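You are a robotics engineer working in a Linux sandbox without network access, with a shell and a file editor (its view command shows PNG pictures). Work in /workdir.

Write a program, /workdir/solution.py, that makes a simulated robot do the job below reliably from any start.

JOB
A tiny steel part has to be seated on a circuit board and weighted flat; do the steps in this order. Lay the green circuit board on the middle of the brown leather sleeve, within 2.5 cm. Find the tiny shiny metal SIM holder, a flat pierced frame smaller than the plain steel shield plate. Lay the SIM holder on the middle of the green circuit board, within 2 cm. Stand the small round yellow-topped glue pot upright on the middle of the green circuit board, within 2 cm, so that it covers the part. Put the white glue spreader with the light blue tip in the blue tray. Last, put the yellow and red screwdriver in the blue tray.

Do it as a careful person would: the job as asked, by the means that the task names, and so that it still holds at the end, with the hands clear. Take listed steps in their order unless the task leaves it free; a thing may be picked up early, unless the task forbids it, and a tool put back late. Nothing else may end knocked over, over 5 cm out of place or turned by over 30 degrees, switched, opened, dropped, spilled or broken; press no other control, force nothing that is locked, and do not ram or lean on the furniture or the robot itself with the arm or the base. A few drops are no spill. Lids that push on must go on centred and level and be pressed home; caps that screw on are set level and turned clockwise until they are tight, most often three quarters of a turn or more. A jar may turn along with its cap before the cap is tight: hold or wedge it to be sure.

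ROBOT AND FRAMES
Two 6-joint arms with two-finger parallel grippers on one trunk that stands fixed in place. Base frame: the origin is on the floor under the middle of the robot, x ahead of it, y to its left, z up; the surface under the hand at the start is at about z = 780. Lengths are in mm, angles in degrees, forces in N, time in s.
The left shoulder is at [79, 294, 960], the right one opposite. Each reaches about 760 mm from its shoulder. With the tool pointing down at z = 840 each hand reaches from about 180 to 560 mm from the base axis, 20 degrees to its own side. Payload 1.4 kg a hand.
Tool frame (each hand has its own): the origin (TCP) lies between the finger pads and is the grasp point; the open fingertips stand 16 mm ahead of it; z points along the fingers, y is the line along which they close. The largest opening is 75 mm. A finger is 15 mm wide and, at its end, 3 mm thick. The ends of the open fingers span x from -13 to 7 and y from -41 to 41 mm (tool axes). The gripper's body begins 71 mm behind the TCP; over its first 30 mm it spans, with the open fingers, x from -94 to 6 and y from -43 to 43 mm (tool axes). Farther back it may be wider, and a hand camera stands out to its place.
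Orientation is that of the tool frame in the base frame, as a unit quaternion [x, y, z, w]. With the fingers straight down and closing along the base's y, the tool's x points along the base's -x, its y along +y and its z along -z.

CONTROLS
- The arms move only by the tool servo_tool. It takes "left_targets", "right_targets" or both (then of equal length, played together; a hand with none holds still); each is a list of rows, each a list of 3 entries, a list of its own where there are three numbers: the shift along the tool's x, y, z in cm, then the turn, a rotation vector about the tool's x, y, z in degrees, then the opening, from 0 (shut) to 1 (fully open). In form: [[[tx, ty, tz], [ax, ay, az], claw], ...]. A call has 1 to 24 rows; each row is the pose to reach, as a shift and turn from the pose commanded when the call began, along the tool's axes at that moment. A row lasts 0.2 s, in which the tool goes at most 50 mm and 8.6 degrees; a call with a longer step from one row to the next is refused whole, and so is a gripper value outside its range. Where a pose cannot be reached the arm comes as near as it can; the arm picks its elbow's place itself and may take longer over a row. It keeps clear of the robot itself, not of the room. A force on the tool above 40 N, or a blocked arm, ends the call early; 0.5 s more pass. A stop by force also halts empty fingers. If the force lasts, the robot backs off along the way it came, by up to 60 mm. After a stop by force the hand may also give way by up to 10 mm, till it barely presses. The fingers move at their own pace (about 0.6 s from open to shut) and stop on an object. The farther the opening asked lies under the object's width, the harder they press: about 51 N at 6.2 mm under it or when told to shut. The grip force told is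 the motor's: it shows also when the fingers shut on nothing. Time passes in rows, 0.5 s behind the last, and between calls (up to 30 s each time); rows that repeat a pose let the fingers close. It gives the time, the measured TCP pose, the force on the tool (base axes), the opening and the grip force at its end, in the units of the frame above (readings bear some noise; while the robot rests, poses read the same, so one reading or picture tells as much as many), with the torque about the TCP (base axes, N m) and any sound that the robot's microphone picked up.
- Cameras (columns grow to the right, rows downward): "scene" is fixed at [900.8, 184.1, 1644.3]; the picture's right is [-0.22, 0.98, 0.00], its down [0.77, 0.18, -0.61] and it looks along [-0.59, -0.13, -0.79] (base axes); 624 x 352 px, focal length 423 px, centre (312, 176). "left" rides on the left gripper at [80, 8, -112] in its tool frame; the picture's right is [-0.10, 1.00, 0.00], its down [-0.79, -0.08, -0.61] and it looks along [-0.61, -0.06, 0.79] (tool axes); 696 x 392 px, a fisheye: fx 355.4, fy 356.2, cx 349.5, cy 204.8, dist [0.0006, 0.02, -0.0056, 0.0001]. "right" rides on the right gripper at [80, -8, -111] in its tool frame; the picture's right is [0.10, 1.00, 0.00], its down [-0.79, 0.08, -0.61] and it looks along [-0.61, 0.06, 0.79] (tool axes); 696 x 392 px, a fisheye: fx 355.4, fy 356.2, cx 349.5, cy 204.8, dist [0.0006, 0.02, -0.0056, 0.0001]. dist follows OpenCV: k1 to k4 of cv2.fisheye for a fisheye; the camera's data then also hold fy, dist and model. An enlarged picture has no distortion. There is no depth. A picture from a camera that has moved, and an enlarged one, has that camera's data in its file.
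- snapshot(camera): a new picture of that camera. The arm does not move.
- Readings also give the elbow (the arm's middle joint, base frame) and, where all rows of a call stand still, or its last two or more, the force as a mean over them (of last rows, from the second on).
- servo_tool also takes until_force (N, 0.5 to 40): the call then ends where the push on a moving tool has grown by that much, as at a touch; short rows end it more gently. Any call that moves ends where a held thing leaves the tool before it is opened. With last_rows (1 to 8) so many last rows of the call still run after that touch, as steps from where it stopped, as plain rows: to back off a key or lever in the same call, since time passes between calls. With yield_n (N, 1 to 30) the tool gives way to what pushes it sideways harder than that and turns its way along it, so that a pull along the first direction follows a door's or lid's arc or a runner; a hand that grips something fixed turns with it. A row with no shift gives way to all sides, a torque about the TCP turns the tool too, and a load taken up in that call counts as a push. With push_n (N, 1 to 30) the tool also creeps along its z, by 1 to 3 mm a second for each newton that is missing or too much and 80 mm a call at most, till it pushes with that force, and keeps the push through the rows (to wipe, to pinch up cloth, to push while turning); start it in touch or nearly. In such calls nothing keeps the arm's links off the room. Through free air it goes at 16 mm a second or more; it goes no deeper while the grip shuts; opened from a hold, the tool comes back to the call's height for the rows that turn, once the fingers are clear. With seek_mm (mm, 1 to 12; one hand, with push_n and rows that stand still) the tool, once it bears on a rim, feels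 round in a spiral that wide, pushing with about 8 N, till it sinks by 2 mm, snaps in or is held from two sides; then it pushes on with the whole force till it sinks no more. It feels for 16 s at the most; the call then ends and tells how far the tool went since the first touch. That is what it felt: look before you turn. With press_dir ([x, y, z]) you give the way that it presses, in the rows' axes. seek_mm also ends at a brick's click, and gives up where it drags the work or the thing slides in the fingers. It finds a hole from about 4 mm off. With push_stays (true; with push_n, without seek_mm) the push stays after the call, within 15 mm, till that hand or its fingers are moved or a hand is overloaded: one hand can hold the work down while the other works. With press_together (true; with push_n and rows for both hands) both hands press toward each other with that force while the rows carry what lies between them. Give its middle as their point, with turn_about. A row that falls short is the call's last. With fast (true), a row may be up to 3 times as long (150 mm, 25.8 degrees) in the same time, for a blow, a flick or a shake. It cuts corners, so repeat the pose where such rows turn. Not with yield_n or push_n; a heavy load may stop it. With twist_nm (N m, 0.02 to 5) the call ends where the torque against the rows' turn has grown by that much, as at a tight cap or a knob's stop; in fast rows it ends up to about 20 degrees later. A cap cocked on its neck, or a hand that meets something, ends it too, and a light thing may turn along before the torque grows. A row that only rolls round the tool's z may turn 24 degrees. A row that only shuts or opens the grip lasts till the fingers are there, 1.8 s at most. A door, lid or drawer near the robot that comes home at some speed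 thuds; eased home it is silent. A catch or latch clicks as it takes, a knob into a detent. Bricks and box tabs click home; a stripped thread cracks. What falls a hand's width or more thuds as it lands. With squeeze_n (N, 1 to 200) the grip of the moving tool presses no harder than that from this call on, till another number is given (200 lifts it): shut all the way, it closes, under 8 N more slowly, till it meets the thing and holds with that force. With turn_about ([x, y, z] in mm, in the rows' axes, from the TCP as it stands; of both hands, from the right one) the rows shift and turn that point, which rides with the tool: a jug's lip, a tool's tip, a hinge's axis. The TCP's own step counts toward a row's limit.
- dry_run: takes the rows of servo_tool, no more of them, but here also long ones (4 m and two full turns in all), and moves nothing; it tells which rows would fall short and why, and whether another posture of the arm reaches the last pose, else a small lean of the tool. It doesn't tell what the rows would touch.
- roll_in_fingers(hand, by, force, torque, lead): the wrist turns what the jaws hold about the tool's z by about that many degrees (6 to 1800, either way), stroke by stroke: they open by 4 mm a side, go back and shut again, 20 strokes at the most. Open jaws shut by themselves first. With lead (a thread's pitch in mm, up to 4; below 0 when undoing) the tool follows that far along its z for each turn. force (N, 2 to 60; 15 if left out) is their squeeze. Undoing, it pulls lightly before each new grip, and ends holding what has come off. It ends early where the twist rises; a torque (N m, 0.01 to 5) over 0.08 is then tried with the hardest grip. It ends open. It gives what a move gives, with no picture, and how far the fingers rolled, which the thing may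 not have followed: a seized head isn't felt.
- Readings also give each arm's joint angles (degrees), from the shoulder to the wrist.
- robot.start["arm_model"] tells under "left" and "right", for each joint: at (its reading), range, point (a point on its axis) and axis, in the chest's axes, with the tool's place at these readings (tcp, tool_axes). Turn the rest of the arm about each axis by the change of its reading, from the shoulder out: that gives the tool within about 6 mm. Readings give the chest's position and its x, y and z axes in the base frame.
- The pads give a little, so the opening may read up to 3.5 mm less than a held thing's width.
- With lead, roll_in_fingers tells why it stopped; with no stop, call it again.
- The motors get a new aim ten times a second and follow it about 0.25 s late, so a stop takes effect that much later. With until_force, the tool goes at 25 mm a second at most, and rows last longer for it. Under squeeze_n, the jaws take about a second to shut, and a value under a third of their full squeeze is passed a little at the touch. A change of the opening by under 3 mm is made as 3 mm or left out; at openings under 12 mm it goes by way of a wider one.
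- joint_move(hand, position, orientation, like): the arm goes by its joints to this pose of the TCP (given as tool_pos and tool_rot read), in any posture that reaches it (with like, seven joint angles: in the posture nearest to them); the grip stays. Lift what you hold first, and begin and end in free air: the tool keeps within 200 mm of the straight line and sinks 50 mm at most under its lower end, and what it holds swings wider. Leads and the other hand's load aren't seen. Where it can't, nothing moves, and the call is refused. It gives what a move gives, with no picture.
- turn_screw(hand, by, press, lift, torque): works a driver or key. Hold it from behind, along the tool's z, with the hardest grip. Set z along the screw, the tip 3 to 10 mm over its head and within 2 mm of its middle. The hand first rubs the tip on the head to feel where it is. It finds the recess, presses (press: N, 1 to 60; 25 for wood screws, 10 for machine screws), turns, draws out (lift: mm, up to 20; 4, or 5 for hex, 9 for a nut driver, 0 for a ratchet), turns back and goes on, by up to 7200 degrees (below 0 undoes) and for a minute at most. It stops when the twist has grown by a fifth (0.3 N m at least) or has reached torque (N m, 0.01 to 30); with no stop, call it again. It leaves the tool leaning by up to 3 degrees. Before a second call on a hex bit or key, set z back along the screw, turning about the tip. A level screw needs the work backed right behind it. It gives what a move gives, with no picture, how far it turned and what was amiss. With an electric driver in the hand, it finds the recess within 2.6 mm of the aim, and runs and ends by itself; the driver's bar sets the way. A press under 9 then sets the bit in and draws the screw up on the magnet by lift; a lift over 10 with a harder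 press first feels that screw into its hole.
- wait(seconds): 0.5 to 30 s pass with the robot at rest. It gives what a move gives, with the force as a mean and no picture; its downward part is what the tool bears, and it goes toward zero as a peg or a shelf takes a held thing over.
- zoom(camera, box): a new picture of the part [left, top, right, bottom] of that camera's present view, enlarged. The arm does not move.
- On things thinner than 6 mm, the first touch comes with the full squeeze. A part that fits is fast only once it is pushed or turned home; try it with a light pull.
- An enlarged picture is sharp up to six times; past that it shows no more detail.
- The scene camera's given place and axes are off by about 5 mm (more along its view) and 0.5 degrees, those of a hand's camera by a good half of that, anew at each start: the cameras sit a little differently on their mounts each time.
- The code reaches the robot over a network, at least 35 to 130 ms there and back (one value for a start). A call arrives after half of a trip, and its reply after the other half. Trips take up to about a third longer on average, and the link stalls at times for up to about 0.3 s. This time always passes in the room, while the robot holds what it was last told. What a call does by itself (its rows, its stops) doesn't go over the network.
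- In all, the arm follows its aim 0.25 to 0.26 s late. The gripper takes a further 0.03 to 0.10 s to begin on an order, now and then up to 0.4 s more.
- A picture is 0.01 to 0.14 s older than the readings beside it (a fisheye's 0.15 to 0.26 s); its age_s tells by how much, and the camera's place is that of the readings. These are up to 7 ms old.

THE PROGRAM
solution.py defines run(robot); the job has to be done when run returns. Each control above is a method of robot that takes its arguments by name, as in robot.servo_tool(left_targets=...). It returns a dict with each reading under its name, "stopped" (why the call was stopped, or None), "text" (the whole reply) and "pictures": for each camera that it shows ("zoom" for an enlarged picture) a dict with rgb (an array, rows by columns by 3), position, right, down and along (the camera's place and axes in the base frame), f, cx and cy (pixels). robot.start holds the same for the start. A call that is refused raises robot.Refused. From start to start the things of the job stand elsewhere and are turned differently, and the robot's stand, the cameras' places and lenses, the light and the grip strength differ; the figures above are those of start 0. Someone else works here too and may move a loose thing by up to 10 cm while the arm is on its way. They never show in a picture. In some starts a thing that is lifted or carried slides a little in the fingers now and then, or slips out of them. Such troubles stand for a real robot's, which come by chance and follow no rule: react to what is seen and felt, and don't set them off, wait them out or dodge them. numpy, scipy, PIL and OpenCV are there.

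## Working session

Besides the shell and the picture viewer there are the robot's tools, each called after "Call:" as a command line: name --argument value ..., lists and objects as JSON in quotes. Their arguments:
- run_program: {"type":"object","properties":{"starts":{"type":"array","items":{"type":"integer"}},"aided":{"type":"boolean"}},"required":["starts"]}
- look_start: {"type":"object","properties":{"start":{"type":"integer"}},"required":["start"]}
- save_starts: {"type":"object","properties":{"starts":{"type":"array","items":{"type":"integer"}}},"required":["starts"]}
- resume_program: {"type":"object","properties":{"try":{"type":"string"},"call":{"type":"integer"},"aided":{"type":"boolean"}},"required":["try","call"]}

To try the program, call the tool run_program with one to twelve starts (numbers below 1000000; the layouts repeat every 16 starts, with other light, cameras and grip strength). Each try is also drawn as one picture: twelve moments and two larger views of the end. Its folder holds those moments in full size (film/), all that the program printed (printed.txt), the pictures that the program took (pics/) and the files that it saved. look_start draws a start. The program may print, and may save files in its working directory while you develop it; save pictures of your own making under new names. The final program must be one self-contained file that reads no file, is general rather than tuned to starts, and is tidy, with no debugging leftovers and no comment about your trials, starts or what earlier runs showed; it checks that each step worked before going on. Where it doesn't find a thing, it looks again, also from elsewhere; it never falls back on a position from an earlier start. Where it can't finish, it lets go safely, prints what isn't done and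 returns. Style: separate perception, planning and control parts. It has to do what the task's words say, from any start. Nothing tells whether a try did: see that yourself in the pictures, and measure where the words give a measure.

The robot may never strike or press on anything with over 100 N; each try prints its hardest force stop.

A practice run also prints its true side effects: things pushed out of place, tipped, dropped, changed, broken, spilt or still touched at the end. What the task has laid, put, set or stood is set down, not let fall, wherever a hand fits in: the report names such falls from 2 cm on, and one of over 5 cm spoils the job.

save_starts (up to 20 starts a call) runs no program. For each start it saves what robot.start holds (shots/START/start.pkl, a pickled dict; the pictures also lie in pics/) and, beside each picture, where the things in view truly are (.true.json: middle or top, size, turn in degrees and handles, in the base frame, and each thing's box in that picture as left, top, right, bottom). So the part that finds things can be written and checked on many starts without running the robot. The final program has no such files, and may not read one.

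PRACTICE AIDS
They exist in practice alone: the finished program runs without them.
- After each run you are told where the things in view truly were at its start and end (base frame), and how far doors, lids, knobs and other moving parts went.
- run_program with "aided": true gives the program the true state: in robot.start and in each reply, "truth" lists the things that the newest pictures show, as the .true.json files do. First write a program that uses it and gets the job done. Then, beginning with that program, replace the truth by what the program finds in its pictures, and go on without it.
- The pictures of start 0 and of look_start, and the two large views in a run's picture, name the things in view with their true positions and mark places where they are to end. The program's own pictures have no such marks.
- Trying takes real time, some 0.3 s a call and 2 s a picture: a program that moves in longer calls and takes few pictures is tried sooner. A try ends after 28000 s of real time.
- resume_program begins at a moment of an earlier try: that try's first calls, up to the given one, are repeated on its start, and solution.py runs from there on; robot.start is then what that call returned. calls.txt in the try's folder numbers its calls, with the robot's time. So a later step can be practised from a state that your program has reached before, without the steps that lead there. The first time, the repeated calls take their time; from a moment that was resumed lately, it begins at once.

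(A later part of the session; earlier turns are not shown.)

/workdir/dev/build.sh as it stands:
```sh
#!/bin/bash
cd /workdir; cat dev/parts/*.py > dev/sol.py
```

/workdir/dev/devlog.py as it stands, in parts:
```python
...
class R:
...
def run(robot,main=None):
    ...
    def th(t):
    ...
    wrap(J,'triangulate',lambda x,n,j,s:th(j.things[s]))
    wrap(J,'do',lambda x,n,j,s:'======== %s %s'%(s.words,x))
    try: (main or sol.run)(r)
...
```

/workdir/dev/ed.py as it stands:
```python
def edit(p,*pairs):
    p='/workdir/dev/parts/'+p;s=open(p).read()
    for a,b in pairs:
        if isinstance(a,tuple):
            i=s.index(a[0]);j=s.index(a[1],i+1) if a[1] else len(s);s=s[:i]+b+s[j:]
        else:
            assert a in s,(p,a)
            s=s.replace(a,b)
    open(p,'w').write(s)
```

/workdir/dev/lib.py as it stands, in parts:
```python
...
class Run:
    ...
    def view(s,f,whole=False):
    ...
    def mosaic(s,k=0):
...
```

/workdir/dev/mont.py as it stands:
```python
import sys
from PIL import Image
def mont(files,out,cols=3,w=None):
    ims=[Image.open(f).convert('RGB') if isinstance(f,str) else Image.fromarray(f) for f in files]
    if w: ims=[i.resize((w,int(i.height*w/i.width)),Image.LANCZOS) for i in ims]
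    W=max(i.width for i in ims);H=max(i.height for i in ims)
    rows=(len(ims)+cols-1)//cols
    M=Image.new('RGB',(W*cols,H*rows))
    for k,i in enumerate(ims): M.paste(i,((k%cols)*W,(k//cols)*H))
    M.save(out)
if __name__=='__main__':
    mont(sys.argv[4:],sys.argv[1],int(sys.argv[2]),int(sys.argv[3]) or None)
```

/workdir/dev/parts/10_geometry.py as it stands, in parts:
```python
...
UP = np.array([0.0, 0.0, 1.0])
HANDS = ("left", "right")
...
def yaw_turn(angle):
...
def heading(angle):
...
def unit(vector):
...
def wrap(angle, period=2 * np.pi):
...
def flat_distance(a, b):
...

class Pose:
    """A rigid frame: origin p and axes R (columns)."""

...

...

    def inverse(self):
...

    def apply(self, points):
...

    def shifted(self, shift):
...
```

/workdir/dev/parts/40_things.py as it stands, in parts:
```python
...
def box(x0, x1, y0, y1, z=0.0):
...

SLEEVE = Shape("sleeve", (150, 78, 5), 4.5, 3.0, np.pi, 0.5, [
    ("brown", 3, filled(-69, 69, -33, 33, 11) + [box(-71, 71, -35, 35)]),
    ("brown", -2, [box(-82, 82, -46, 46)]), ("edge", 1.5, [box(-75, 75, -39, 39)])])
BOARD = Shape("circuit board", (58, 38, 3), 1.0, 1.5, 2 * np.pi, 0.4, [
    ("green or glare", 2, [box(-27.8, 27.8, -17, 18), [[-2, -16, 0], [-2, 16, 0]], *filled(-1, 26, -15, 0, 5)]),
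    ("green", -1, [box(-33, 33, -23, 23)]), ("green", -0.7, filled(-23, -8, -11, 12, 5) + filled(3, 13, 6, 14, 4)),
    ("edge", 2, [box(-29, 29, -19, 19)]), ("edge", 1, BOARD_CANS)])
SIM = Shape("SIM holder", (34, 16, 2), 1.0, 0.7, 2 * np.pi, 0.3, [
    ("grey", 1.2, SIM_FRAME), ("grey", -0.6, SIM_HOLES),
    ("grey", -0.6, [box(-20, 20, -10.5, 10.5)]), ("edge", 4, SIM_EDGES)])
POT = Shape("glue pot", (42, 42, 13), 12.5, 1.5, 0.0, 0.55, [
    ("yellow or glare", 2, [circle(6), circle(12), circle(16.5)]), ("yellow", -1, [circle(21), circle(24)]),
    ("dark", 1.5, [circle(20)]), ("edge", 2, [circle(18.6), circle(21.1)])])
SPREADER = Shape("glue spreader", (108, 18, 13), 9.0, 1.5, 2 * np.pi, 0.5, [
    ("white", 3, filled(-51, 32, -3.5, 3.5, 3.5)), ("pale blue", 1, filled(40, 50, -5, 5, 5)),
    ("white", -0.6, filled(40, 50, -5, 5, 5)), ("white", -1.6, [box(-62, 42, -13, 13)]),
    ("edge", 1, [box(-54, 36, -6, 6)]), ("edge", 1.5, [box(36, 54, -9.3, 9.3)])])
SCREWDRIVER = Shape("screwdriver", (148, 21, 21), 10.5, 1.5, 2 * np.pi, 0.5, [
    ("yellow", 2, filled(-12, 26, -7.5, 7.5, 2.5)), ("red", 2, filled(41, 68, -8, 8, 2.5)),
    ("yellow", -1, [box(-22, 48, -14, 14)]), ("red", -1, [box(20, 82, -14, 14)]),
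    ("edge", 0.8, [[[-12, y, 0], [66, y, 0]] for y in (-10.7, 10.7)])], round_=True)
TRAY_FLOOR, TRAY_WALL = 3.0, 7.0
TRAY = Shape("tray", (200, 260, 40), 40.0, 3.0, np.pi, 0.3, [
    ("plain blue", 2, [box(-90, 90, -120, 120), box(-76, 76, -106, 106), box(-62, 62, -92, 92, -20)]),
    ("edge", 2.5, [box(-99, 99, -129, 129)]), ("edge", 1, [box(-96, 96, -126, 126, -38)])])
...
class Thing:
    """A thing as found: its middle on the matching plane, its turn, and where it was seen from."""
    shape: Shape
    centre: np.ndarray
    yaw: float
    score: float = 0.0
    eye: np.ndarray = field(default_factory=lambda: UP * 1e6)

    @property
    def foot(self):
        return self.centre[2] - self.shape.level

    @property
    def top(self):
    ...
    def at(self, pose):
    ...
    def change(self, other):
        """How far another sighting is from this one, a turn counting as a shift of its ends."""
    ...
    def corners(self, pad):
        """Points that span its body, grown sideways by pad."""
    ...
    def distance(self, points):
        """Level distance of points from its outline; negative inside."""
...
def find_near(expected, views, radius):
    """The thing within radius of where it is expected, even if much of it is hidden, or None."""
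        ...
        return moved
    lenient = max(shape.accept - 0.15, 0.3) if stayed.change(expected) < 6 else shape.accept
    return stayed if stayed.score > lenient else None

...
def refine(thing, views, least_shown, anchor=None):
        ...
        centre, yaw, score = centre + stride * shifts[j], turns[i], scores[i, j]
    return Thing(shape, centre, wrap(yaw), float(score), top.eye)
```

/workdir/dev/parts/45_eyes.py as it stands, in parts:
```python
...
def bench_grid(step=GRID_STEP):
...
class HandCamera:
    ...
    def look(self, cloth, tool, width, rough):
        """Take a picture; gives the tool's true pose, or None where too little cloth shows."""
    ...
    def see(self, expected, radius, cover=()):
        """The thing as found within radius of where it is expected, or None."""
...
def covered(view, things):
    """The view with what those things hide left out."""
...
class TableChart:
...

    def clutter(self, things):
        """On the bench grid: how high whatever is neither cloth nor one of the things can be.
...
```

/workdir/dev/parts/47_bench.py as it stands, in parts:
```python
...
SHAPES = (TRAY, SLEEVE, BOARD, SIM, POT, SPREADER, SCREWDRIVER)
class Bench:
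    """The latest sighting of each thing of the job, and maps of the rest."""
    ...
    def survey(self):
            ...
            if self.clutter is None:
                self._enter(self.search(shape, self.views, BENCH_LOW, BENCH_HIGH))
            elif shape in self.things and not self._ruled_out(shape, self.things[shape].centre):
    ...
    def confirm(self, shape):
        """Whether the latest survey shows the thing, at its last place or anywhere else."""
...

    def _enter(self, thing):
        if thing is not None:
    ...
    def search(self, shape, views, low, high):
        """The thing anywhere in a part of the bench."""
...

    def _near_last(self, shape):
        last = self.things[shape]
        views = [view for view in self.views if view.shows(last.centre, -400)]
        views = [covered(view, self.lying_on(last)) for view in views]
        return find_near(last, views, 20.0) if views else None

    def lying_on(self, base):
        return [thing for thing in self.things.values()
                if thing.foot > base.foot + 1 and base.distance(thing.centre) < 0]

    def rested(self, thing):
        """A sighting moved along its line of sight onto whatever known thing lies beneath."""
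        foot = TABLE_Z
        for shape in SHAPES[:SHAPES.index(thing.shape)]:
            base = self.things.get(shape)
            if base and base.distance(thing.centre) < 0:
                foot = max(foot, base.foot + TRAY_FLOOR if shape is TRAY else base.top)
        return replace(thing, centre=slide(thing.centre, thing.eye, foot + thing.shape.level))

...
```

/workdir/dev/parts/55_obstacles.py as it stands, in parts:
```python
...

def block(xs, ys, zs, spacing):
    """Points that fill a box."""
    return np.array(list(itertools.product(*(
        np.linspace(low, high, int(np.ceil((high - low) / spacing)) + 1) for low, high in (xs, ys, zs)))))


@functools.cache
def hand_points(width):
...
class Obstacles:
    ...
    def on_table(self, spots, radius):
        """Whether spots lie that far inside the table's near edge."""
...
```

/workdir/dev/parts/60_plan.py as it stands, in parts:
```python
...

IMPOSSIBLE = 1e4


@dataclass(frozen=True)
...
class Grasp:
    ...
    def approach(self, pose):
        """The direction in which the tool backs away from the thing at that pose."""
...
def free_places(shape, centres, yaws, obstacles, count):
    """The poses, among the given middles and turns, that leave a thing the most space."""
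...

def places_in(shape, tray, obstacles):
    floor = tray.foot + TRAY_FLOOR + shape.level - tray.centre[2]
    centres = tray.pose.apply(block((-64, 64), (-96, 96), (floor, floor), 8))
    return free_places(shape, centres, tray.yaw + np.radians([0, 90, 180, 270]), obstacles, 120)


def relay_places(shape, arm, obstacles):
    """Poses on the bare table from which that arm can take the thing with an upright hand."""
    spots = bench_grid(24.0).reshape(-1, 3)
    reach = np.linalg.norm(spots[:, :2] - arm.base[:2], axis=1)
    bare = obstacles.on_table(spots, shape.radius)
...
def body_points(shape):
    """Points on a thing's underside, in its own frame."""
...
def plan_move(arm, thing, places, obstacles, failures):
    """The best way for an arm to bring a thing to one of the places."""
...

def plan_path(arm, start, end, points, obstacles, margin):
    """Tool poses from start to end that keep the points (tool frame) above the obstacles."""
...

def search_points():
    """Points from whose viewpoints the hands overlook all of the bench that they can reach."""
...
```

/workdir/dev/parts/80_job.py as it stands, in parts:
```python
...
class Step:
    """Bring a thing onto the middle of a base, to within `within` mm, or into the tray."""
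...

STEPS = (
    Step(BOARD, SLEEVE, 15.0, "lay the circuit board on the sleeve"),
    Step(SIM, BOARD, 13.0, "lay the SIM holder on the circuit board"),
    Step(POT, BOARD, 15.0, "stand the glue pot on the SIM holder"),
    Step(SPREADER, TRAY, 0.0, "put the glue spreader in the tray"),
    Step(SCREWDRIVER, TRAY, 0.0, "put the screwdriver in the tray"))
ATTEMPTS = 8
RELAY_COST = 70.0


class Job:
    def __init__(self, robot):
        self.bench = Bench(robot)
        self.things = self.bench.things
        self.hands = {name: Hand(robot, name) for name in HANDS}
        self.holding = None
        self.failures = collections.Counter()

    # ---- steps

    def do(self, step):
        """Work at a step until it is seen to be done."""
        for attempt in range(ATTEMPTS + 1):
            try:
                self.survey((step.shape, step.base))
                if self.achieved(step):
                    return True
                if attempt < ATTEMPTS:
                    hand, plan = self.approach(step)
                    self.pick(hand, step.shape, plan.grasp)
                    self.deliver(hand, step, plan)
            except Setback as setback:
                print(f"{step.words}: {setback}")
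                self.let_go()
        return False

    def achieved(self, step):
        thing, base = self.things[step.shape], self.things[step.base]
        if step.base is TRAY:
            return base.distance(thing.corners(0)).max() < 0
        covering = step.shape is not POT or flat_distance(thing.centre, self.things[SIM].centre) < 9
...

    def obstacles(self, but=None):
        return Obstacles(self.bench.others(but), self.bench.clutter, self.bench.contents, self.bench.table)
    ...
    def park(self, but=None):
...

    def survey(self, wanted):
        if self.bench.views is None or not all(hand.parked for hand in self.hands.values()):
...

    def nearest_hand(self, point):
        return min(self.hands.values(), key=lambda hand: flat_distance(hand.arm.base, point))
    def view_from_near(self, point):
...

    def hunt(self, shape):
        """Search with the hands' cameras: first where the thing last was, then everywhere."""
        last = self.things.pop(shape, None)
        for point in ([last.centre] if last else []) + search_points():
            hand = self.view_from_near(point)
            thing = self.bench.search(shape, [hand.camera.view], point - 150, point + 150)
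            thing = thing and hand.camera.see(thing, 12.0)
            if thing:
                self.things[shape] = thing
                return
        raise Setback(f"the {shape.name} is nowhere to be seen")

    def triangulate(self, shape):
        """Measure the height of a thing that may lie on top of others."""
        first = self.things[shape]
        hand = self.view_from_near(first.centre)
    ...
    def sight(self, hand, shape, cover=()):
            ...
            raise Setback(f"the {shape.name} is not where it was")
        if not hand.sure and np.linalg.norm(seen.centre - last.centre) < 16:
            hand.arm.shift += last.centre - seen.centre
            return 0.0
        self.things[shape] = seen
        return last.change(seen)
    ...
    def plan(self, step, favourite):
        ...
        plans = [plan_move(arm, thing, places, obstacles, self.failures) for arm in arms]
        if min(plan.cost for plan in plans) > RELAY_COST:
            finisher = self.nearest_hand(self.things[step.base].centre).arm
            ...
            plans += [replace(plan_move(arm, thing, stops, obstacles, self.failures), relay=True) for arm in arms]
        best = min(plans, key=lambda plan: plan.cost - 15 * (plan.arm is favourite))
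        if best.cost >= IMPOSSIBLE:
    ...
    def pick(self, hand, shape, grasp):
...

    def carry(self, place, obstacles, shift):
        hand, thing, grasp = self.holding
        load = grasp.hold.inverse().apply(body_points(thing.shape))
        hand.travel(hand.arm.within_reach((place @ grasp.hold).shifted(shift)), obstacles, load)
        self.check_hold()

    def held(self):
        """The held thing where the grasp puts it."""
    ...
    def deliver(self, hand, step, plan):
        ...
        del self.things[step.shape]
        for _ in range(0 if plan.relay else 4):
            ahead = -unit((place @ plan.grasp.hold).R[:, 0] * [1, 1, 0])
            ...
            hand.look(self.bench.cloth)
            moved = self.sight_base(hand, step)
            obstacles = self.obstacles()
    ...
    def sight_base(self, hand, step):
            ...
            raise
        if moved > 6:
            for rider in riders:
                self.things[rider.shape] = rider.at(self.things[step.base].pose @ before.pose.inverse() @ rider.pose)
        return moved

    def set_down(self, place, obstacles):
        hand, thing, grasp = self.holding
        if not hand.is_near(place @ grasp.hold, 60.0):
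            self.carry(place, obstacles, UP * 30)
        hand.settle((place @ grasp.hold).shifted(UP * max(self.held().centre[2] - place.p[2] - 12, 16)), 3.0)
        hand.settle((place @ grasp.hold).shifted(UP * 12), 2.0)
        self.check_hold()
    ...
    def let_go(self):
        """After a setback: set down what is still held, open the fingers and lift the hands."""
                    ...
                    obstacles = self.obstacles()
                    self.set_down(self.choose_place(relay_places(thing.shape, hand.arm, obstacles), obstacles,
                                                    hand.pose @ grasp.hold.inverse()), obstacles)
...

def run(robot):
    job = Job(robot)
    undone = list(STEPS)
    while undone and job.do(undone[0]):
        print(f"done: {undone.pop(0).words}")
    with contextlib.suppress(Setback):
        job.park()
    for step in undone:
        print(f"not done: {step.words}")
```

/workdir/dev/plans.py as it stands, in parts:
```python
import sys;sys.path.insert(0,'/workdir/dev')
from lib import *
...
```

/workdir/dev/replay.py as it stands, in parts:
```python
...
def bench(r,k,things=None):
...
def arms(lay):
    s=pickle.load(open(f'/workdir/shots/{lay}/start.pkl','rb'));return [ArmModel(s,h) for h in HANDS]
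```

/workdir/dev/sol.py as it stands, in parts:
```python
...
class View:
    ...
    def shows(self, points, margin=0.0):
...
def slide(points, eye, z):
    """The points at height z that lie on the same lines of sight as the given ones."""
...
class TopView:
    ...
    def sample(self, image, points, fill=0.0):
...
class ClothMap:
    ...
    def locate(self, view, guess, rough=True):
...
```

View /tmp/a.png

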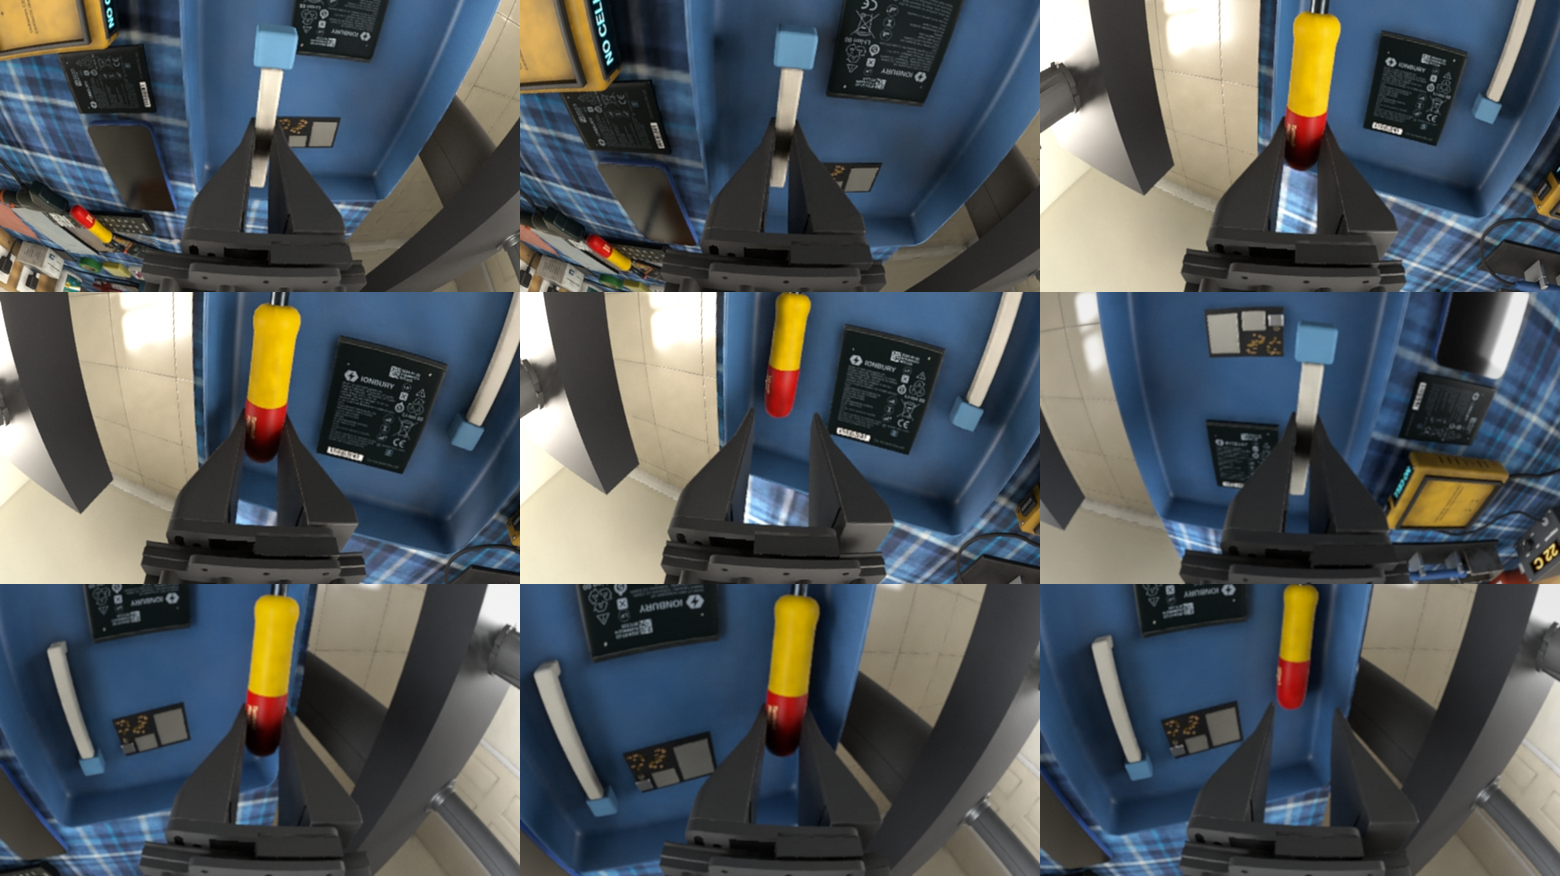

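```bash
cd /workdir; cat > /tmp/e.py <<'E'
import sys;sys.path.insert(0,'/workdir/dev')
from ed import edit
edit('40_things.py',
('3.0, np.pi, 0.5, [\n    ("brown"','3.0, np.pi, 0.66, [\n    ("brown"'),
('1.5, 2 * np.pi, 0.4, [\n    ("green or','1.5, 2 * np.pi, 0.5, [\n    ("green or'),
('0.7, 2 * np.pi, 0.3, [','0.7, 2 * np.pi, 0.44, ['),
('1.5, 0.0, 0.55, [','1.5, 0.0, 0.6, ['),
('9.0, 1.5, 2 * np.pi, 0.5, [','9.0, 1.5, 2 * np.pi, 0.58, ['),
('10.5, 1.5, 2 * np.pi, 0.5, [','10.5, 1.5, 2 * np.pi, 0.6, ['),
('''    """A thing as found: its middle on the matching plane, its turn, and where it was seen from."""''',
 '''    """A thing as found: its middle on the matching plane, its turn, and where it was seen from.

    It is certain once it has matched its shape well.
    """'''),
('''    eye: np.ndarray = field(default_factory=lambda: UP * 1e6)
''','''    eye: np.ndarray = field(default_factory=lambda: UP * 1e6)
    certain: bool = False

    @property
    def seen_from(self):
        return np.linalg.norm(self.eye - self.centre)
'''),
('''    lenient = max(shape.accept - 0.15, 0.3) if stayed.change(expected) < 6 else shape.accept
    return stayed if stayed.score > lenient else None''',
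'''    lenient = expected.certain and stayed.change(expected) < 6
    return stayed if stayed.score > max(shape.accept - 0.16 * lenient, 0.28) else None'''),
('return Thing(shape, centre, wrap(yaw), float(score), top.eye)',
 'return Thing(shape, centre, wrap(yaw), float(score), top.eye, thing.certain or score > shape.accept + 0.08)'),
)
edit('47_bench.py',
(('    def _near_last','    def rested'),'''    def _near_last(self, shape):
        """The thing at or near its last place; a closer sighting that still fits is kept."""
        last = self.things[shape]
        riders = self.lying_on(last)
        views = [covered(view, riders) for view in self.views if view.shows(last.centre, -400)]
        if not views or any(rider.shape.size[0] > shape.size[0] for rider in riders):
            return None
        seen = find_near(last, views, 20.0)
        return last if seen and last.seen_from < 0.5 * seen.seen_from and last.change(seen) < 5 else seen

    def lying_on(self, base):
        later = (self.things.get(shape) for shape in SHAPES[SHAPES.index(base.shape) + 1:])
        return [thing for thing in later if thing and min(base.distance(thing.centre), thing.distance(base.centre)) < 0]

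    def is_covered(self, shape):
        return shape in self.things and bool(self.lying_on(self.things[shape]))

'''))
edit('45_eyes.py',
('''    def clutter(self, things):''','''    def bare_share(self, point, radius):
        return self.top.sample(self.bare, point + block((-radius, radius), (-radius, radius), (0, 0), 10)).mean()

    def clutter(self, things):'''))
edit('55_obstacles.py',(('def block(','@functools.cache'),''))
edit('10_geometry.py',('class Pose:','''def block(xs, ys, zs, spacing):
    """Points that fill a box."""
    return np.array(list(itertools.product(*(
        np.linspace(low, high, int(np.ceil((high - low) / spacing)) + 1) for low, high in (xs, ys, zs)))))


class Pose:'''))
edit('60_plan.py',
(('def places_in','def relay_places'),'''def places_in(shape, tray, obstacles):
    """Poses on the tray's floor; lengthwise leaves more room for the next thing."""
    floor = tray.foot + TRAY_FLOOR + shape.level - tray.centre[2]
    centres = tray.pose.apply(block((-64, 64), (-96, 96), (floor, floor), 8))
    along = free_places(shape, centres, tray.yaw + np.radians([90, 270]), obstacles, 140)
    across = free_places(shape, centres, tray.yaw + np.radians([0, 180]), obstacles, 30)
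    return sorted(along + [(cost + 30, pose) for cost, pose in across], key=lambda pair: pair[0])


'''),
(('def relay_places','@functools.cache'),'''def relay_places(thing, arm, obstacles):
    """Poses on the bare table from which that arm can take the thing with an upright hand."""
    shape, spots = thing.shape, bench_grid(24.0).reshape(-1, 3)
    reach = np.linalg.norm(spots[:, :2] - arm.base[:2], axis=1)
    bare = obstacles.on_table(spots, shape.radius)
    centres = spots[bare & (reach > 300) & (reach < 440)] + UP * shape.level
    places = free_places(shape, centres, np.radians(np.arange(0, 360, 45)), obstacles, 400)
    return sorted(((cost + 0.03 * flat_distance(pose.p, thing.centre), pose) for cost, pose in places),
                  key=lambda pair: pair[0])


'''),
('def plan_path(','''def plan_relay(arm, finisher, thing, places, obstacles, failures):
    """The way for an arm to lay a thing where the finisher can take it on, at the cost of both moves."""
    stops = [pair for pair in relay_places(thing, finisher, obstacles) if flat_distance(pair[1].p, thing.centre) > 40]
    first = plan_move(arm, thing, stops, obstacles, failures)
    if first.cost >= IMPOSSIBLE:
        return first
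    second = plan_move(finisher, thing.at(first.place), places, obstacles, failures)
    return replace(first, cost=first.cost + second.cost + RELAY_COST, relay=True)


def plan_path('''),
('IMPOSSIBLE = 1e4\n','IMPOSSIBLE = 1e4\nRELAY_COST = 45.0\n'),
('def search_points','''def over_cloth(arm, tool, table):
    """The tool pose swung about the arm's base, so in much the same posture, to over bare cloth."""
    pivot = Pose(arm.base, np.eye(3))
    swung = [(angle, pivot @ Pose(np.zeros(3), yaw_turn(angle)) @ pivot.inverse() @ tool.shifted(out))
             for angle in np.radians(np.arange(-60, 61, 10))
             for out in np.outer((0, 50, 100), heading(arm.bearing(tool.p)))]
    rated = [(table.bare_share(pose.p, 80) - 0.0008 * flat_distance(pose.p, tool.p), pose)
             for _, pose in swung if arm.room(pose) > 4]
    return max(rated, key=lambda pair: pair[0], default=(0, tool))[1]


def search_points'''),
)
edit('60_plan.py',
('''    swung = [(angle, pivot @ Pose(np.zeros(3), yaw_turn(angle)) @ pivot.inverse() @ tool.shifted(out))
''','''    swung = [Pose(arm.base, yaw_turn(angle)) @ tool.shifted(out - arm.base)
'''),('    pivot = Pose(arm.base, np.eye(3))\n',''),('for _, pose in swung','for pose in swung'))
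edit('80_job.py',
(('STEPS = (','    def obstacles('),'''STEPS = (
    Step(BOARD, SLEEVE, 25.0, "lay the circuit board on the sleeve"),
    Step(SIM, BOARD, 20.0, "lay the SIM holder on the circuit board"),
    Step(POT, BOARD, 20.0, "stand the glue pot on the SIM holder"),
    Step(SPREADER, TRAY, 0.0, "put the glue spreader in the tray"),
    Step(SCREWDRIVER, TRAY, 0.0, "put the screwdriver in the tray"))
COVERING = 15.0
ATTEMPTS = 8


class Job:
    def __init__(self, robot):
        self.bench = Bench(robot)
        self.things = self.bench.things
        self.hands = {name: Hand(robot, name) for name in HANDS}
        self.holding = None
        self.failures = collections.Counter()
        self.done = 0

    # ---- steps

    def work(self):
        """Work at the first step that is not seen to be done, as long as it has attempts left."""
        attempts = collections.Counter()
        while True:
            try:
                self.review()
                if self.done == len(STEPS) or attempts[self.done] >= ATTEMPTS:
                    return
                step = STEPS[self.done]
                hand, plan = self.approach(step)
                self.pick(hand, step.shape, plan.grasp)
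                self.deliver(hand, step, plan)
            except Setback as setback:
                print(f"setback: {setback}")
                self.let_go()
            attempts[self.done] += 1
            if attempts[self.done] > ATTEMPTS:
                return

    def review(self):
        """Look at the bench and count the steps that are done; those counted before must still hold."""
        self.park()
        self.bench.survey()
        self.locate(shape for step in STEPS[:self.done] for shape in (step.shape, step.base))
        self.done = next((k for k in range(self.done) if not self.achieved(STEPS[k], 0.9)), self.done)
        for step in STEPS[self.done:]:
            self.locate((step.shape, step.base))
            if not self.achieved(step, 0.6):
                return
            print(f"done: {step.words}")
            self.done += 1

    def achieved(self, step, share):
        """Whether the step holds within that share of what it allows."""
        thing, base = self.things[step.shape], self.things[step.base]
        if step.base is TRAY:
            return base.distance(thing.corners(0)).max() < 0
        covering = step.shape is not POT or flat_distance(thing.centre, self.things[SIM].centre) < share * COVERING
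        return covering and flat_distance(thing.centre, base.centre) < share * step.within

'''),
(('    def survey(self, wanted)','    def nearest_hand'),'''    def locate(self, shapes):
        """Make sure of these things, from the top down; one that lies under another is taken to be there."""
        for shape in sorted(set(shapes), key=SHAPES.index, reverse=True):
            if not self.bench.is_covered(shape) and not self.bench.confirm(shape):
                self.hunt(shape)

'''),
(('    def hunt(','    def triangulate'),'''    def hunt(self, shape):
        """Search with the hands' cameras: first where the thing last was, then everywhere."""
        last = self.things.get(shape)
        for point in ([last.centre] if last else []) + search_points():
            hand = self.view_from_near(point)
            thing = last and hand.camera.view.shows(last.centre) and hand.camera.see(last, 16.0)
            if not thing:
                thing = self.bench.search(shape, [hand.camera.view], point - 150, point + 150)
                thing = thing and hand.camera.see(thing, 12.0)
            if thing:
                self.bench.enter(thing)
                return
        raise Setback(f"the {shape.name} is nowhere to be seen")

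'''),
('''        if not hand.sure and np.linalg.norm(seen.centre - last.centre) < 16:
            hand.arm.shift += last.centre - seen.centre
            return 0.0
''','''        if np.linalg.norm(seen.centre - last.centre) < 16 and (shape is TRAY or not hand.sure):
            hand.arm.shift += (last.centre - seen.centre) * (shape is not TRAY)
            return 0.0
'''),
(('        if min(plan.cost for plan in plans) > RELAY_COST:','        best = min(plans'),'''        if min(plan.cost for plan in plans) > RELAY_COST + 15:
            finisher = self.nearest_hand(self.things[step.base].centre).arm
            plans += [plan_relay(arm, finisher, thing, places, obstacles, self.failures) for arm in arms]
'''),
('''    def carry(self, place, obstacles, shift):
        hand, thing, grasp = self.holding
        load = grasp.hold.inverse().apply(body_points(thing.shape))
        hand.travel(hand.arm.within_reach((place @ grasp.hold).shifted(shift)), obstacles, load)
''','''    def carry(self, tool, obstacles):
        hand, thing, grasp = self.holding
        load = grasp.hold.inverse().apply(body_points(thing.shape))
        hand.travel(hand.arm.within_reach(tool), obstacles, load)
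'''),
(('        for _ in range(0 if plan.relay else 4):','            moved = self.sight_base'),'''        if step.base is TRAY and not plan.relay:
            self.carry(over_cloth(hand.arm, (place @ plan.grasp.hold).shifted(UP * 62), self.bench.table), obstacles)
            hand.look(self.bench.cloth)
        for _ in range(0 if plan.relay else 4):
            tool = place @ plan.grasp.hold
            ahead = -unit(tool.R[:, 0] * [1, 1, 0])
            self.carry(tool.shifted(UP * 62 if step.base is TRAY else UP * 30 + ahead * 25), obstacles)
            hand.look(self.bench.cloth)
'''),
('self.carry(place, obstacles, UP * 30)','self.carry((place @ grasp.hold).shifted(UP * 30), obstacles)'),
(('        if moved > 6:','    def set_down'),'''        for rider in riders:
            if moved > 6:
                rider = rider.at(self.things[step.base].pose @ before.pose.inverse() @ rider.pose)
            seen = step.base is not TRAY and hand.sure and hand.camera.see(rider, 10.0, [self.held()])
            self.things[rider.shape] = seen or rider
        if not all(self.achieved(earlier, 0.9) for earlier in STEPS[:self.done] if earlier.base is not TRAY):
            raise Setback("an earlier step has been undone")
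        return moved

'''),
('relay_places(thing.shape, hand.arm, obstacles)','relay_places(thing, hand.arm, obstacles)'),
(('def run(robot):',None),'''def run(robot):
    job = Job(robot)
    job.work()
    with contextlib.suppress(Setback):
        job.park()
    for step in STEPS[job.done:]:
        print(f"not done: {step.words}")
'''),
)
edit('47_bench.py',('self._enter(','self.enter('),('def _enter','def enter'))
E
python /tmp/e.py && dev/build.sh && python -c "import sys;sys.path.insert(0,'dev');import sol"; cat dev/plans.py dev/evalscene.py
```

```text
import sys;sys.path.insert(0,'/workdir/dev')
from lib import *
import collections
def truth(k):
    T=json.load(open(glob.glob(f'/workdir/shots/{k}/pics/*scene.true.json')[0]));return T if isinstance(T,list) else T['things']
if __name__=='__main__':
  for k in (3,5,11,12,14):
    s=pickle.load(open(f'/workdir/shots/{k}/start.pkl','rb'));T=truth(k)
    t=[x for x in T if 'sim' in x['name']][0];b=[x for x in T if 'sleeve' in x['name']][0]
    th=Thing(SIM,np.array([*t['centre'][:2],781.]),np.radians(t['yaw']+90));ba=Thing(BOARD,np.array([*b['centre'][:2],786.]),np.radians(b['yaw']))
    z=np.zeros(bench_grid().shape[:2]);ob=Obstacles([ba],z,z>0,None)
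    for h in HANDS:
        p=plan_move(ArmModel(s,h),th,places_on(SIM,ba),ob,collections.Counter())
        print(k,h,round(p.cost),p.grasp and (p.grasp.grip.width,round(np.degrees(np.arccos(-p.grasp.hold.R[2,2])))))
from lib import *
import evalfind
from evalfind import NAMES,truth
def ev(tag,views,T,only):
    out=tag;tb=TableChart(views)
    for n,sh in NAMES.items():
        k=sh.name.split()[-1][:3]
        if only!='all' and k not in only: continue
        t=T[n];cand=[refine(g,views,.7) for g in coarse_matches(sh,views,BENCH_LOW,BENCH_HIGH,780+sh.level,allowed=lambda p:tb.on_table(p+[10,0,0]))]
        good=[c for c in cand if flat_distance(c.centre,t['centre'])<(40 if k=='scr' else 25)];bad=max([c for c in cand if not any(c is g for g in good)],key=lambda c:c.score,default=None)
        g=max([c.score for c in good],default=0);b=bad.score if bad else 0
        out+=' |%s %.2f/%.2f'%(k,g,b)+('@%d,%d'%tuple(bad.centre[:2]-np.array(T['parts tray']['centre'][:2])+[370,-270]) if b>g-.15 and bad else '')+('!' if g<max(b,sh.accept) else '')
    print(out,flush=True)
for a in sys.argv[2:]:
    d=glob.glob(f'/workdir/runs/{a}*')
    for d in sorted(d):
        s=int(d.split('start')[-1]);tag=os.path.basename(d)
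        ev(tag[:3]+'_%-3d'%s,evalfind.mosaic(d) if tag<'009' else Run(tag).mosaic(),truth(s),sys.argv[1])
```

```bash
cd /workdir; cat > dev/dryplan.py <<'E'
import sys;sys.path.insert(0,'/workdir/dev')
from lib import *
import evalfind
class FR:
    def __init__(s,lay): s.start=pickle.load(open(f'/workdir/shots/{lay}/start.pkl','rb'))
for a in sys.argv[1:]:
  for d in sorted(glob.glob(f'/workdir/runs/{a}*')):
    s=int(d.split('start')[-1]);tag=os.path.basename(d)
    views=evalfind.mosaic(d) if tag<'009' else Run(tag).mosaic()
    sol.scene_mosaic=lambda robot:views
    j=Job(FR(s%16));j.bench.survey();out=tag
    for st in STEPS:
        if st.shape not in j.things or st.base not in j.things: out+=' | MISSING '+st.shape.name;continue
        if st.shape.round:
            t=j.things[st.shape];j.things[st.shape]=replace(t,centre=slide(t.centre,t.eye,808))
        for k in range(2):
            t0=time.time();p=j.plan(st,None);z=p.grasp.hold.R[:,2]
            out+=' | %s%s %.0f t%.0f'%(p.arm.name[0],'R'*p.relay,p.cost,np.degrees(np.arccos(-z[2])))
            j.things[st.shape]=j.things[st.shape].at(p.place)
            if st.base is TRAY and not p.relay:
                tr=j.things[TRAY];tool=(p.place@p.grasp.hold).shifted(UP*62);oc=over_cloth(p.arm,tool,j.bench.table)
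                out+=' %s y%.0f oc%s b%.2f'%(tr.pose.inverse().apply(p.place.p)[:2].astype(int),np.degrees(j.things[st.shape].yaw),oc.p[:2].astype(int),j.bench.table.bare_share(oc.p,80))
            if not p.relay: break
    print(out,flush=True)
E
time python dev/dryplan.py 004 006 007 008 010_start12 013_start2 014
```

```text
004_start10 | l 0 t0 | l 3 t0 | l 0 t0 | r 33 t0 [-56  48] y90 oc[342 -98] b0.90 | r 49 t30 [56 24] y90 oc[344 -75] b0.93
004_start4 | l 6 t0 | l 0 t0 | l 0 t0 | r 42 t8 [-55  -8] y-90 oc[ 381 -550] b1.00 | r 82 t50 [ 64 -32] y90 oc[416  17] b0.95
004_start7 | l 3 t0 | l 2 t0 | l 0 t0 | r 42 t12 [-56   0] y-90 oc[ 397 -457] b0.93 | r 83 t50 [ 63 -32] y90 oc[455  66] b1.00
006_start6 | l 11 t4 | l 23 t0 | l 0 t0 | r 35 t0 [56  8] y90 oc[ 413 -534] b1.00 | r 86 t45 [-63 -32] y90 oc[ 367 -111] b0.74
007_start0 | l 0 t0 | l 1 t0 | l 0 t0 | r 33 t0 [56 16] y89 oc[389 -54] b0.95 | r 54 t30 [-64 -32] y89 oc[ 330 -516] b1.00
008_start17 | l 0 t0 | l 0 t0 | l 0 t0 | r 33 t0 [-56  48] y90 oc[399 -93] b0.93 | r 69 t40 [ 56 -32] y90 oc[391 -72] b0.98
008_start23 | l 2 t0 | l 0 t0 | l 0 t0 | r 42 t12 [48 16] y-90 oc[400  24] b0.99 | r 95 t50 [-64 -32] y90 oc[ 397 -436] b1.00
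010_start12 | l 3 t0 | l 23 t0 | l 0 t0 | r 42 t12 [48 16] y90 oc[ 537 -376] b0.75 | r 189 t76 [-64  32] y-90 oc[ 404 -432] b0.78
013_start2 | l 0 t0 | l 0 t0 | l 0 t0 | r 32 t0 [55  8] y90 oc[410 -49] b0.96 | r 92 t50 [-64 -32] y90 oc[ 377 -483] b0.93
014_start14 | l 39 t20 | r 36 t5 | l 1 t0 | r 33 t0 [-56  48] y90 oc[ 441 -125] b0.98 | r 71 t45 [ 56 -32] y90 oc[431 -87] b0.94
014_start27 | l 0 t0 | l 46 t25 | l 0 t0 | r 33 t0 [-56 -48] y90 oc[390 -84] b0.94 | r 84 t45 [ 64 -32] y90 oc[397 -66] b0.98
014_start3 | l 0 t0 | l 46 t25 | l 0 t0 | r 32 t0 [56 32] y90 oc[468 -75] b0.92 | r 84 t45 [-63  -8] y-90 oc[ 373 -442] b0.87
014_start7 | l 3 t0 | l 2 t0 | l 0 t0 | r 42 t12 [-56   0] y-90 oc[ 397 -457] b0.93 | r 83 t50 [ 63 -32] y90 oc[455  66] b1.00
real	7m37.156s
user	7m35.163s
sys	0m2.090s
```

```bash
cd /workdir; cat > /tmp/e.py <<'E'
import sys;sys.path.insert(0,'/workdir/dev')
from ed import edit
edit('60_plan.py',
(('def over_cloth','def search_points'),'''def over_cloth(arm, start, tool, table):
    """A stop on the way from start: the tool pose swung about the arm's base to over bare cloth."""
    swung = [Pose(arm.base, yaw_turn(angle)) @ tool.shifted(out - arm.base)
             for angle in np.radians(np.arange(-60, 61, 10))
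             for out in np.outer((0, 50, 100), heading(arm.bearing(tool.p)))]

    def merit(pose):
        detour = flat_distance(pose.p, tool.p) + 0.4 * flat_distance(pose.p, start.p)
        return table.bare_share(pose.p, 80) - 0.0008 * detour

    return max((pose for pose in swung if arm.room(pose) > 4), key=merit, default=tool)


'''))
edit('80_job.py',
('''            self.carry(over_cloth(hand.arm, (place @ plan.grasp.hold).shifted(UP * 62), self.bench.table), obstacles)
''','''            above = (place @ plan.grasp.hold).shifted(UP * 62)
            self.carry(over_cloth(hand.arm, hand.pose, above, self.bench.table), obstacles)
'''))
E
python /tmp/e.py; dev/build.sh; sed -i "s/over_cloth(p.arm,tool/over_cloth(p.arm,tool,tool/" dev/dryplan.py
python - <<'E'
s=open('/workdir/dev/devlog.py').read()
s=s.replace("""    wrap(J,'do',lambda x,n,j,s:'======== %s %s'%(s.words,x))""","""    wrap(J,'review',lambda x,n,j:'======== done %d'%j.done)
    wrap(J,'let_go',lambda x,n,j:'--------')
    wrap(J,'hunt',lambda x,n,j,s:th(j.things[s]))
    for m in('approach','pick','deliver'): wrap(J,m,lambda *a:'')""")
open('/workdir/dev/devlog.py','w').write(s)
E
python -c "import sys;sys.path.insert(0,'dev');import sol,devlog"; cat solution.py
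```

```text
import sys; sys.path.insert(0,'/workdir/dev')
import devlog
def run(robot): devlog.run(robot)
```

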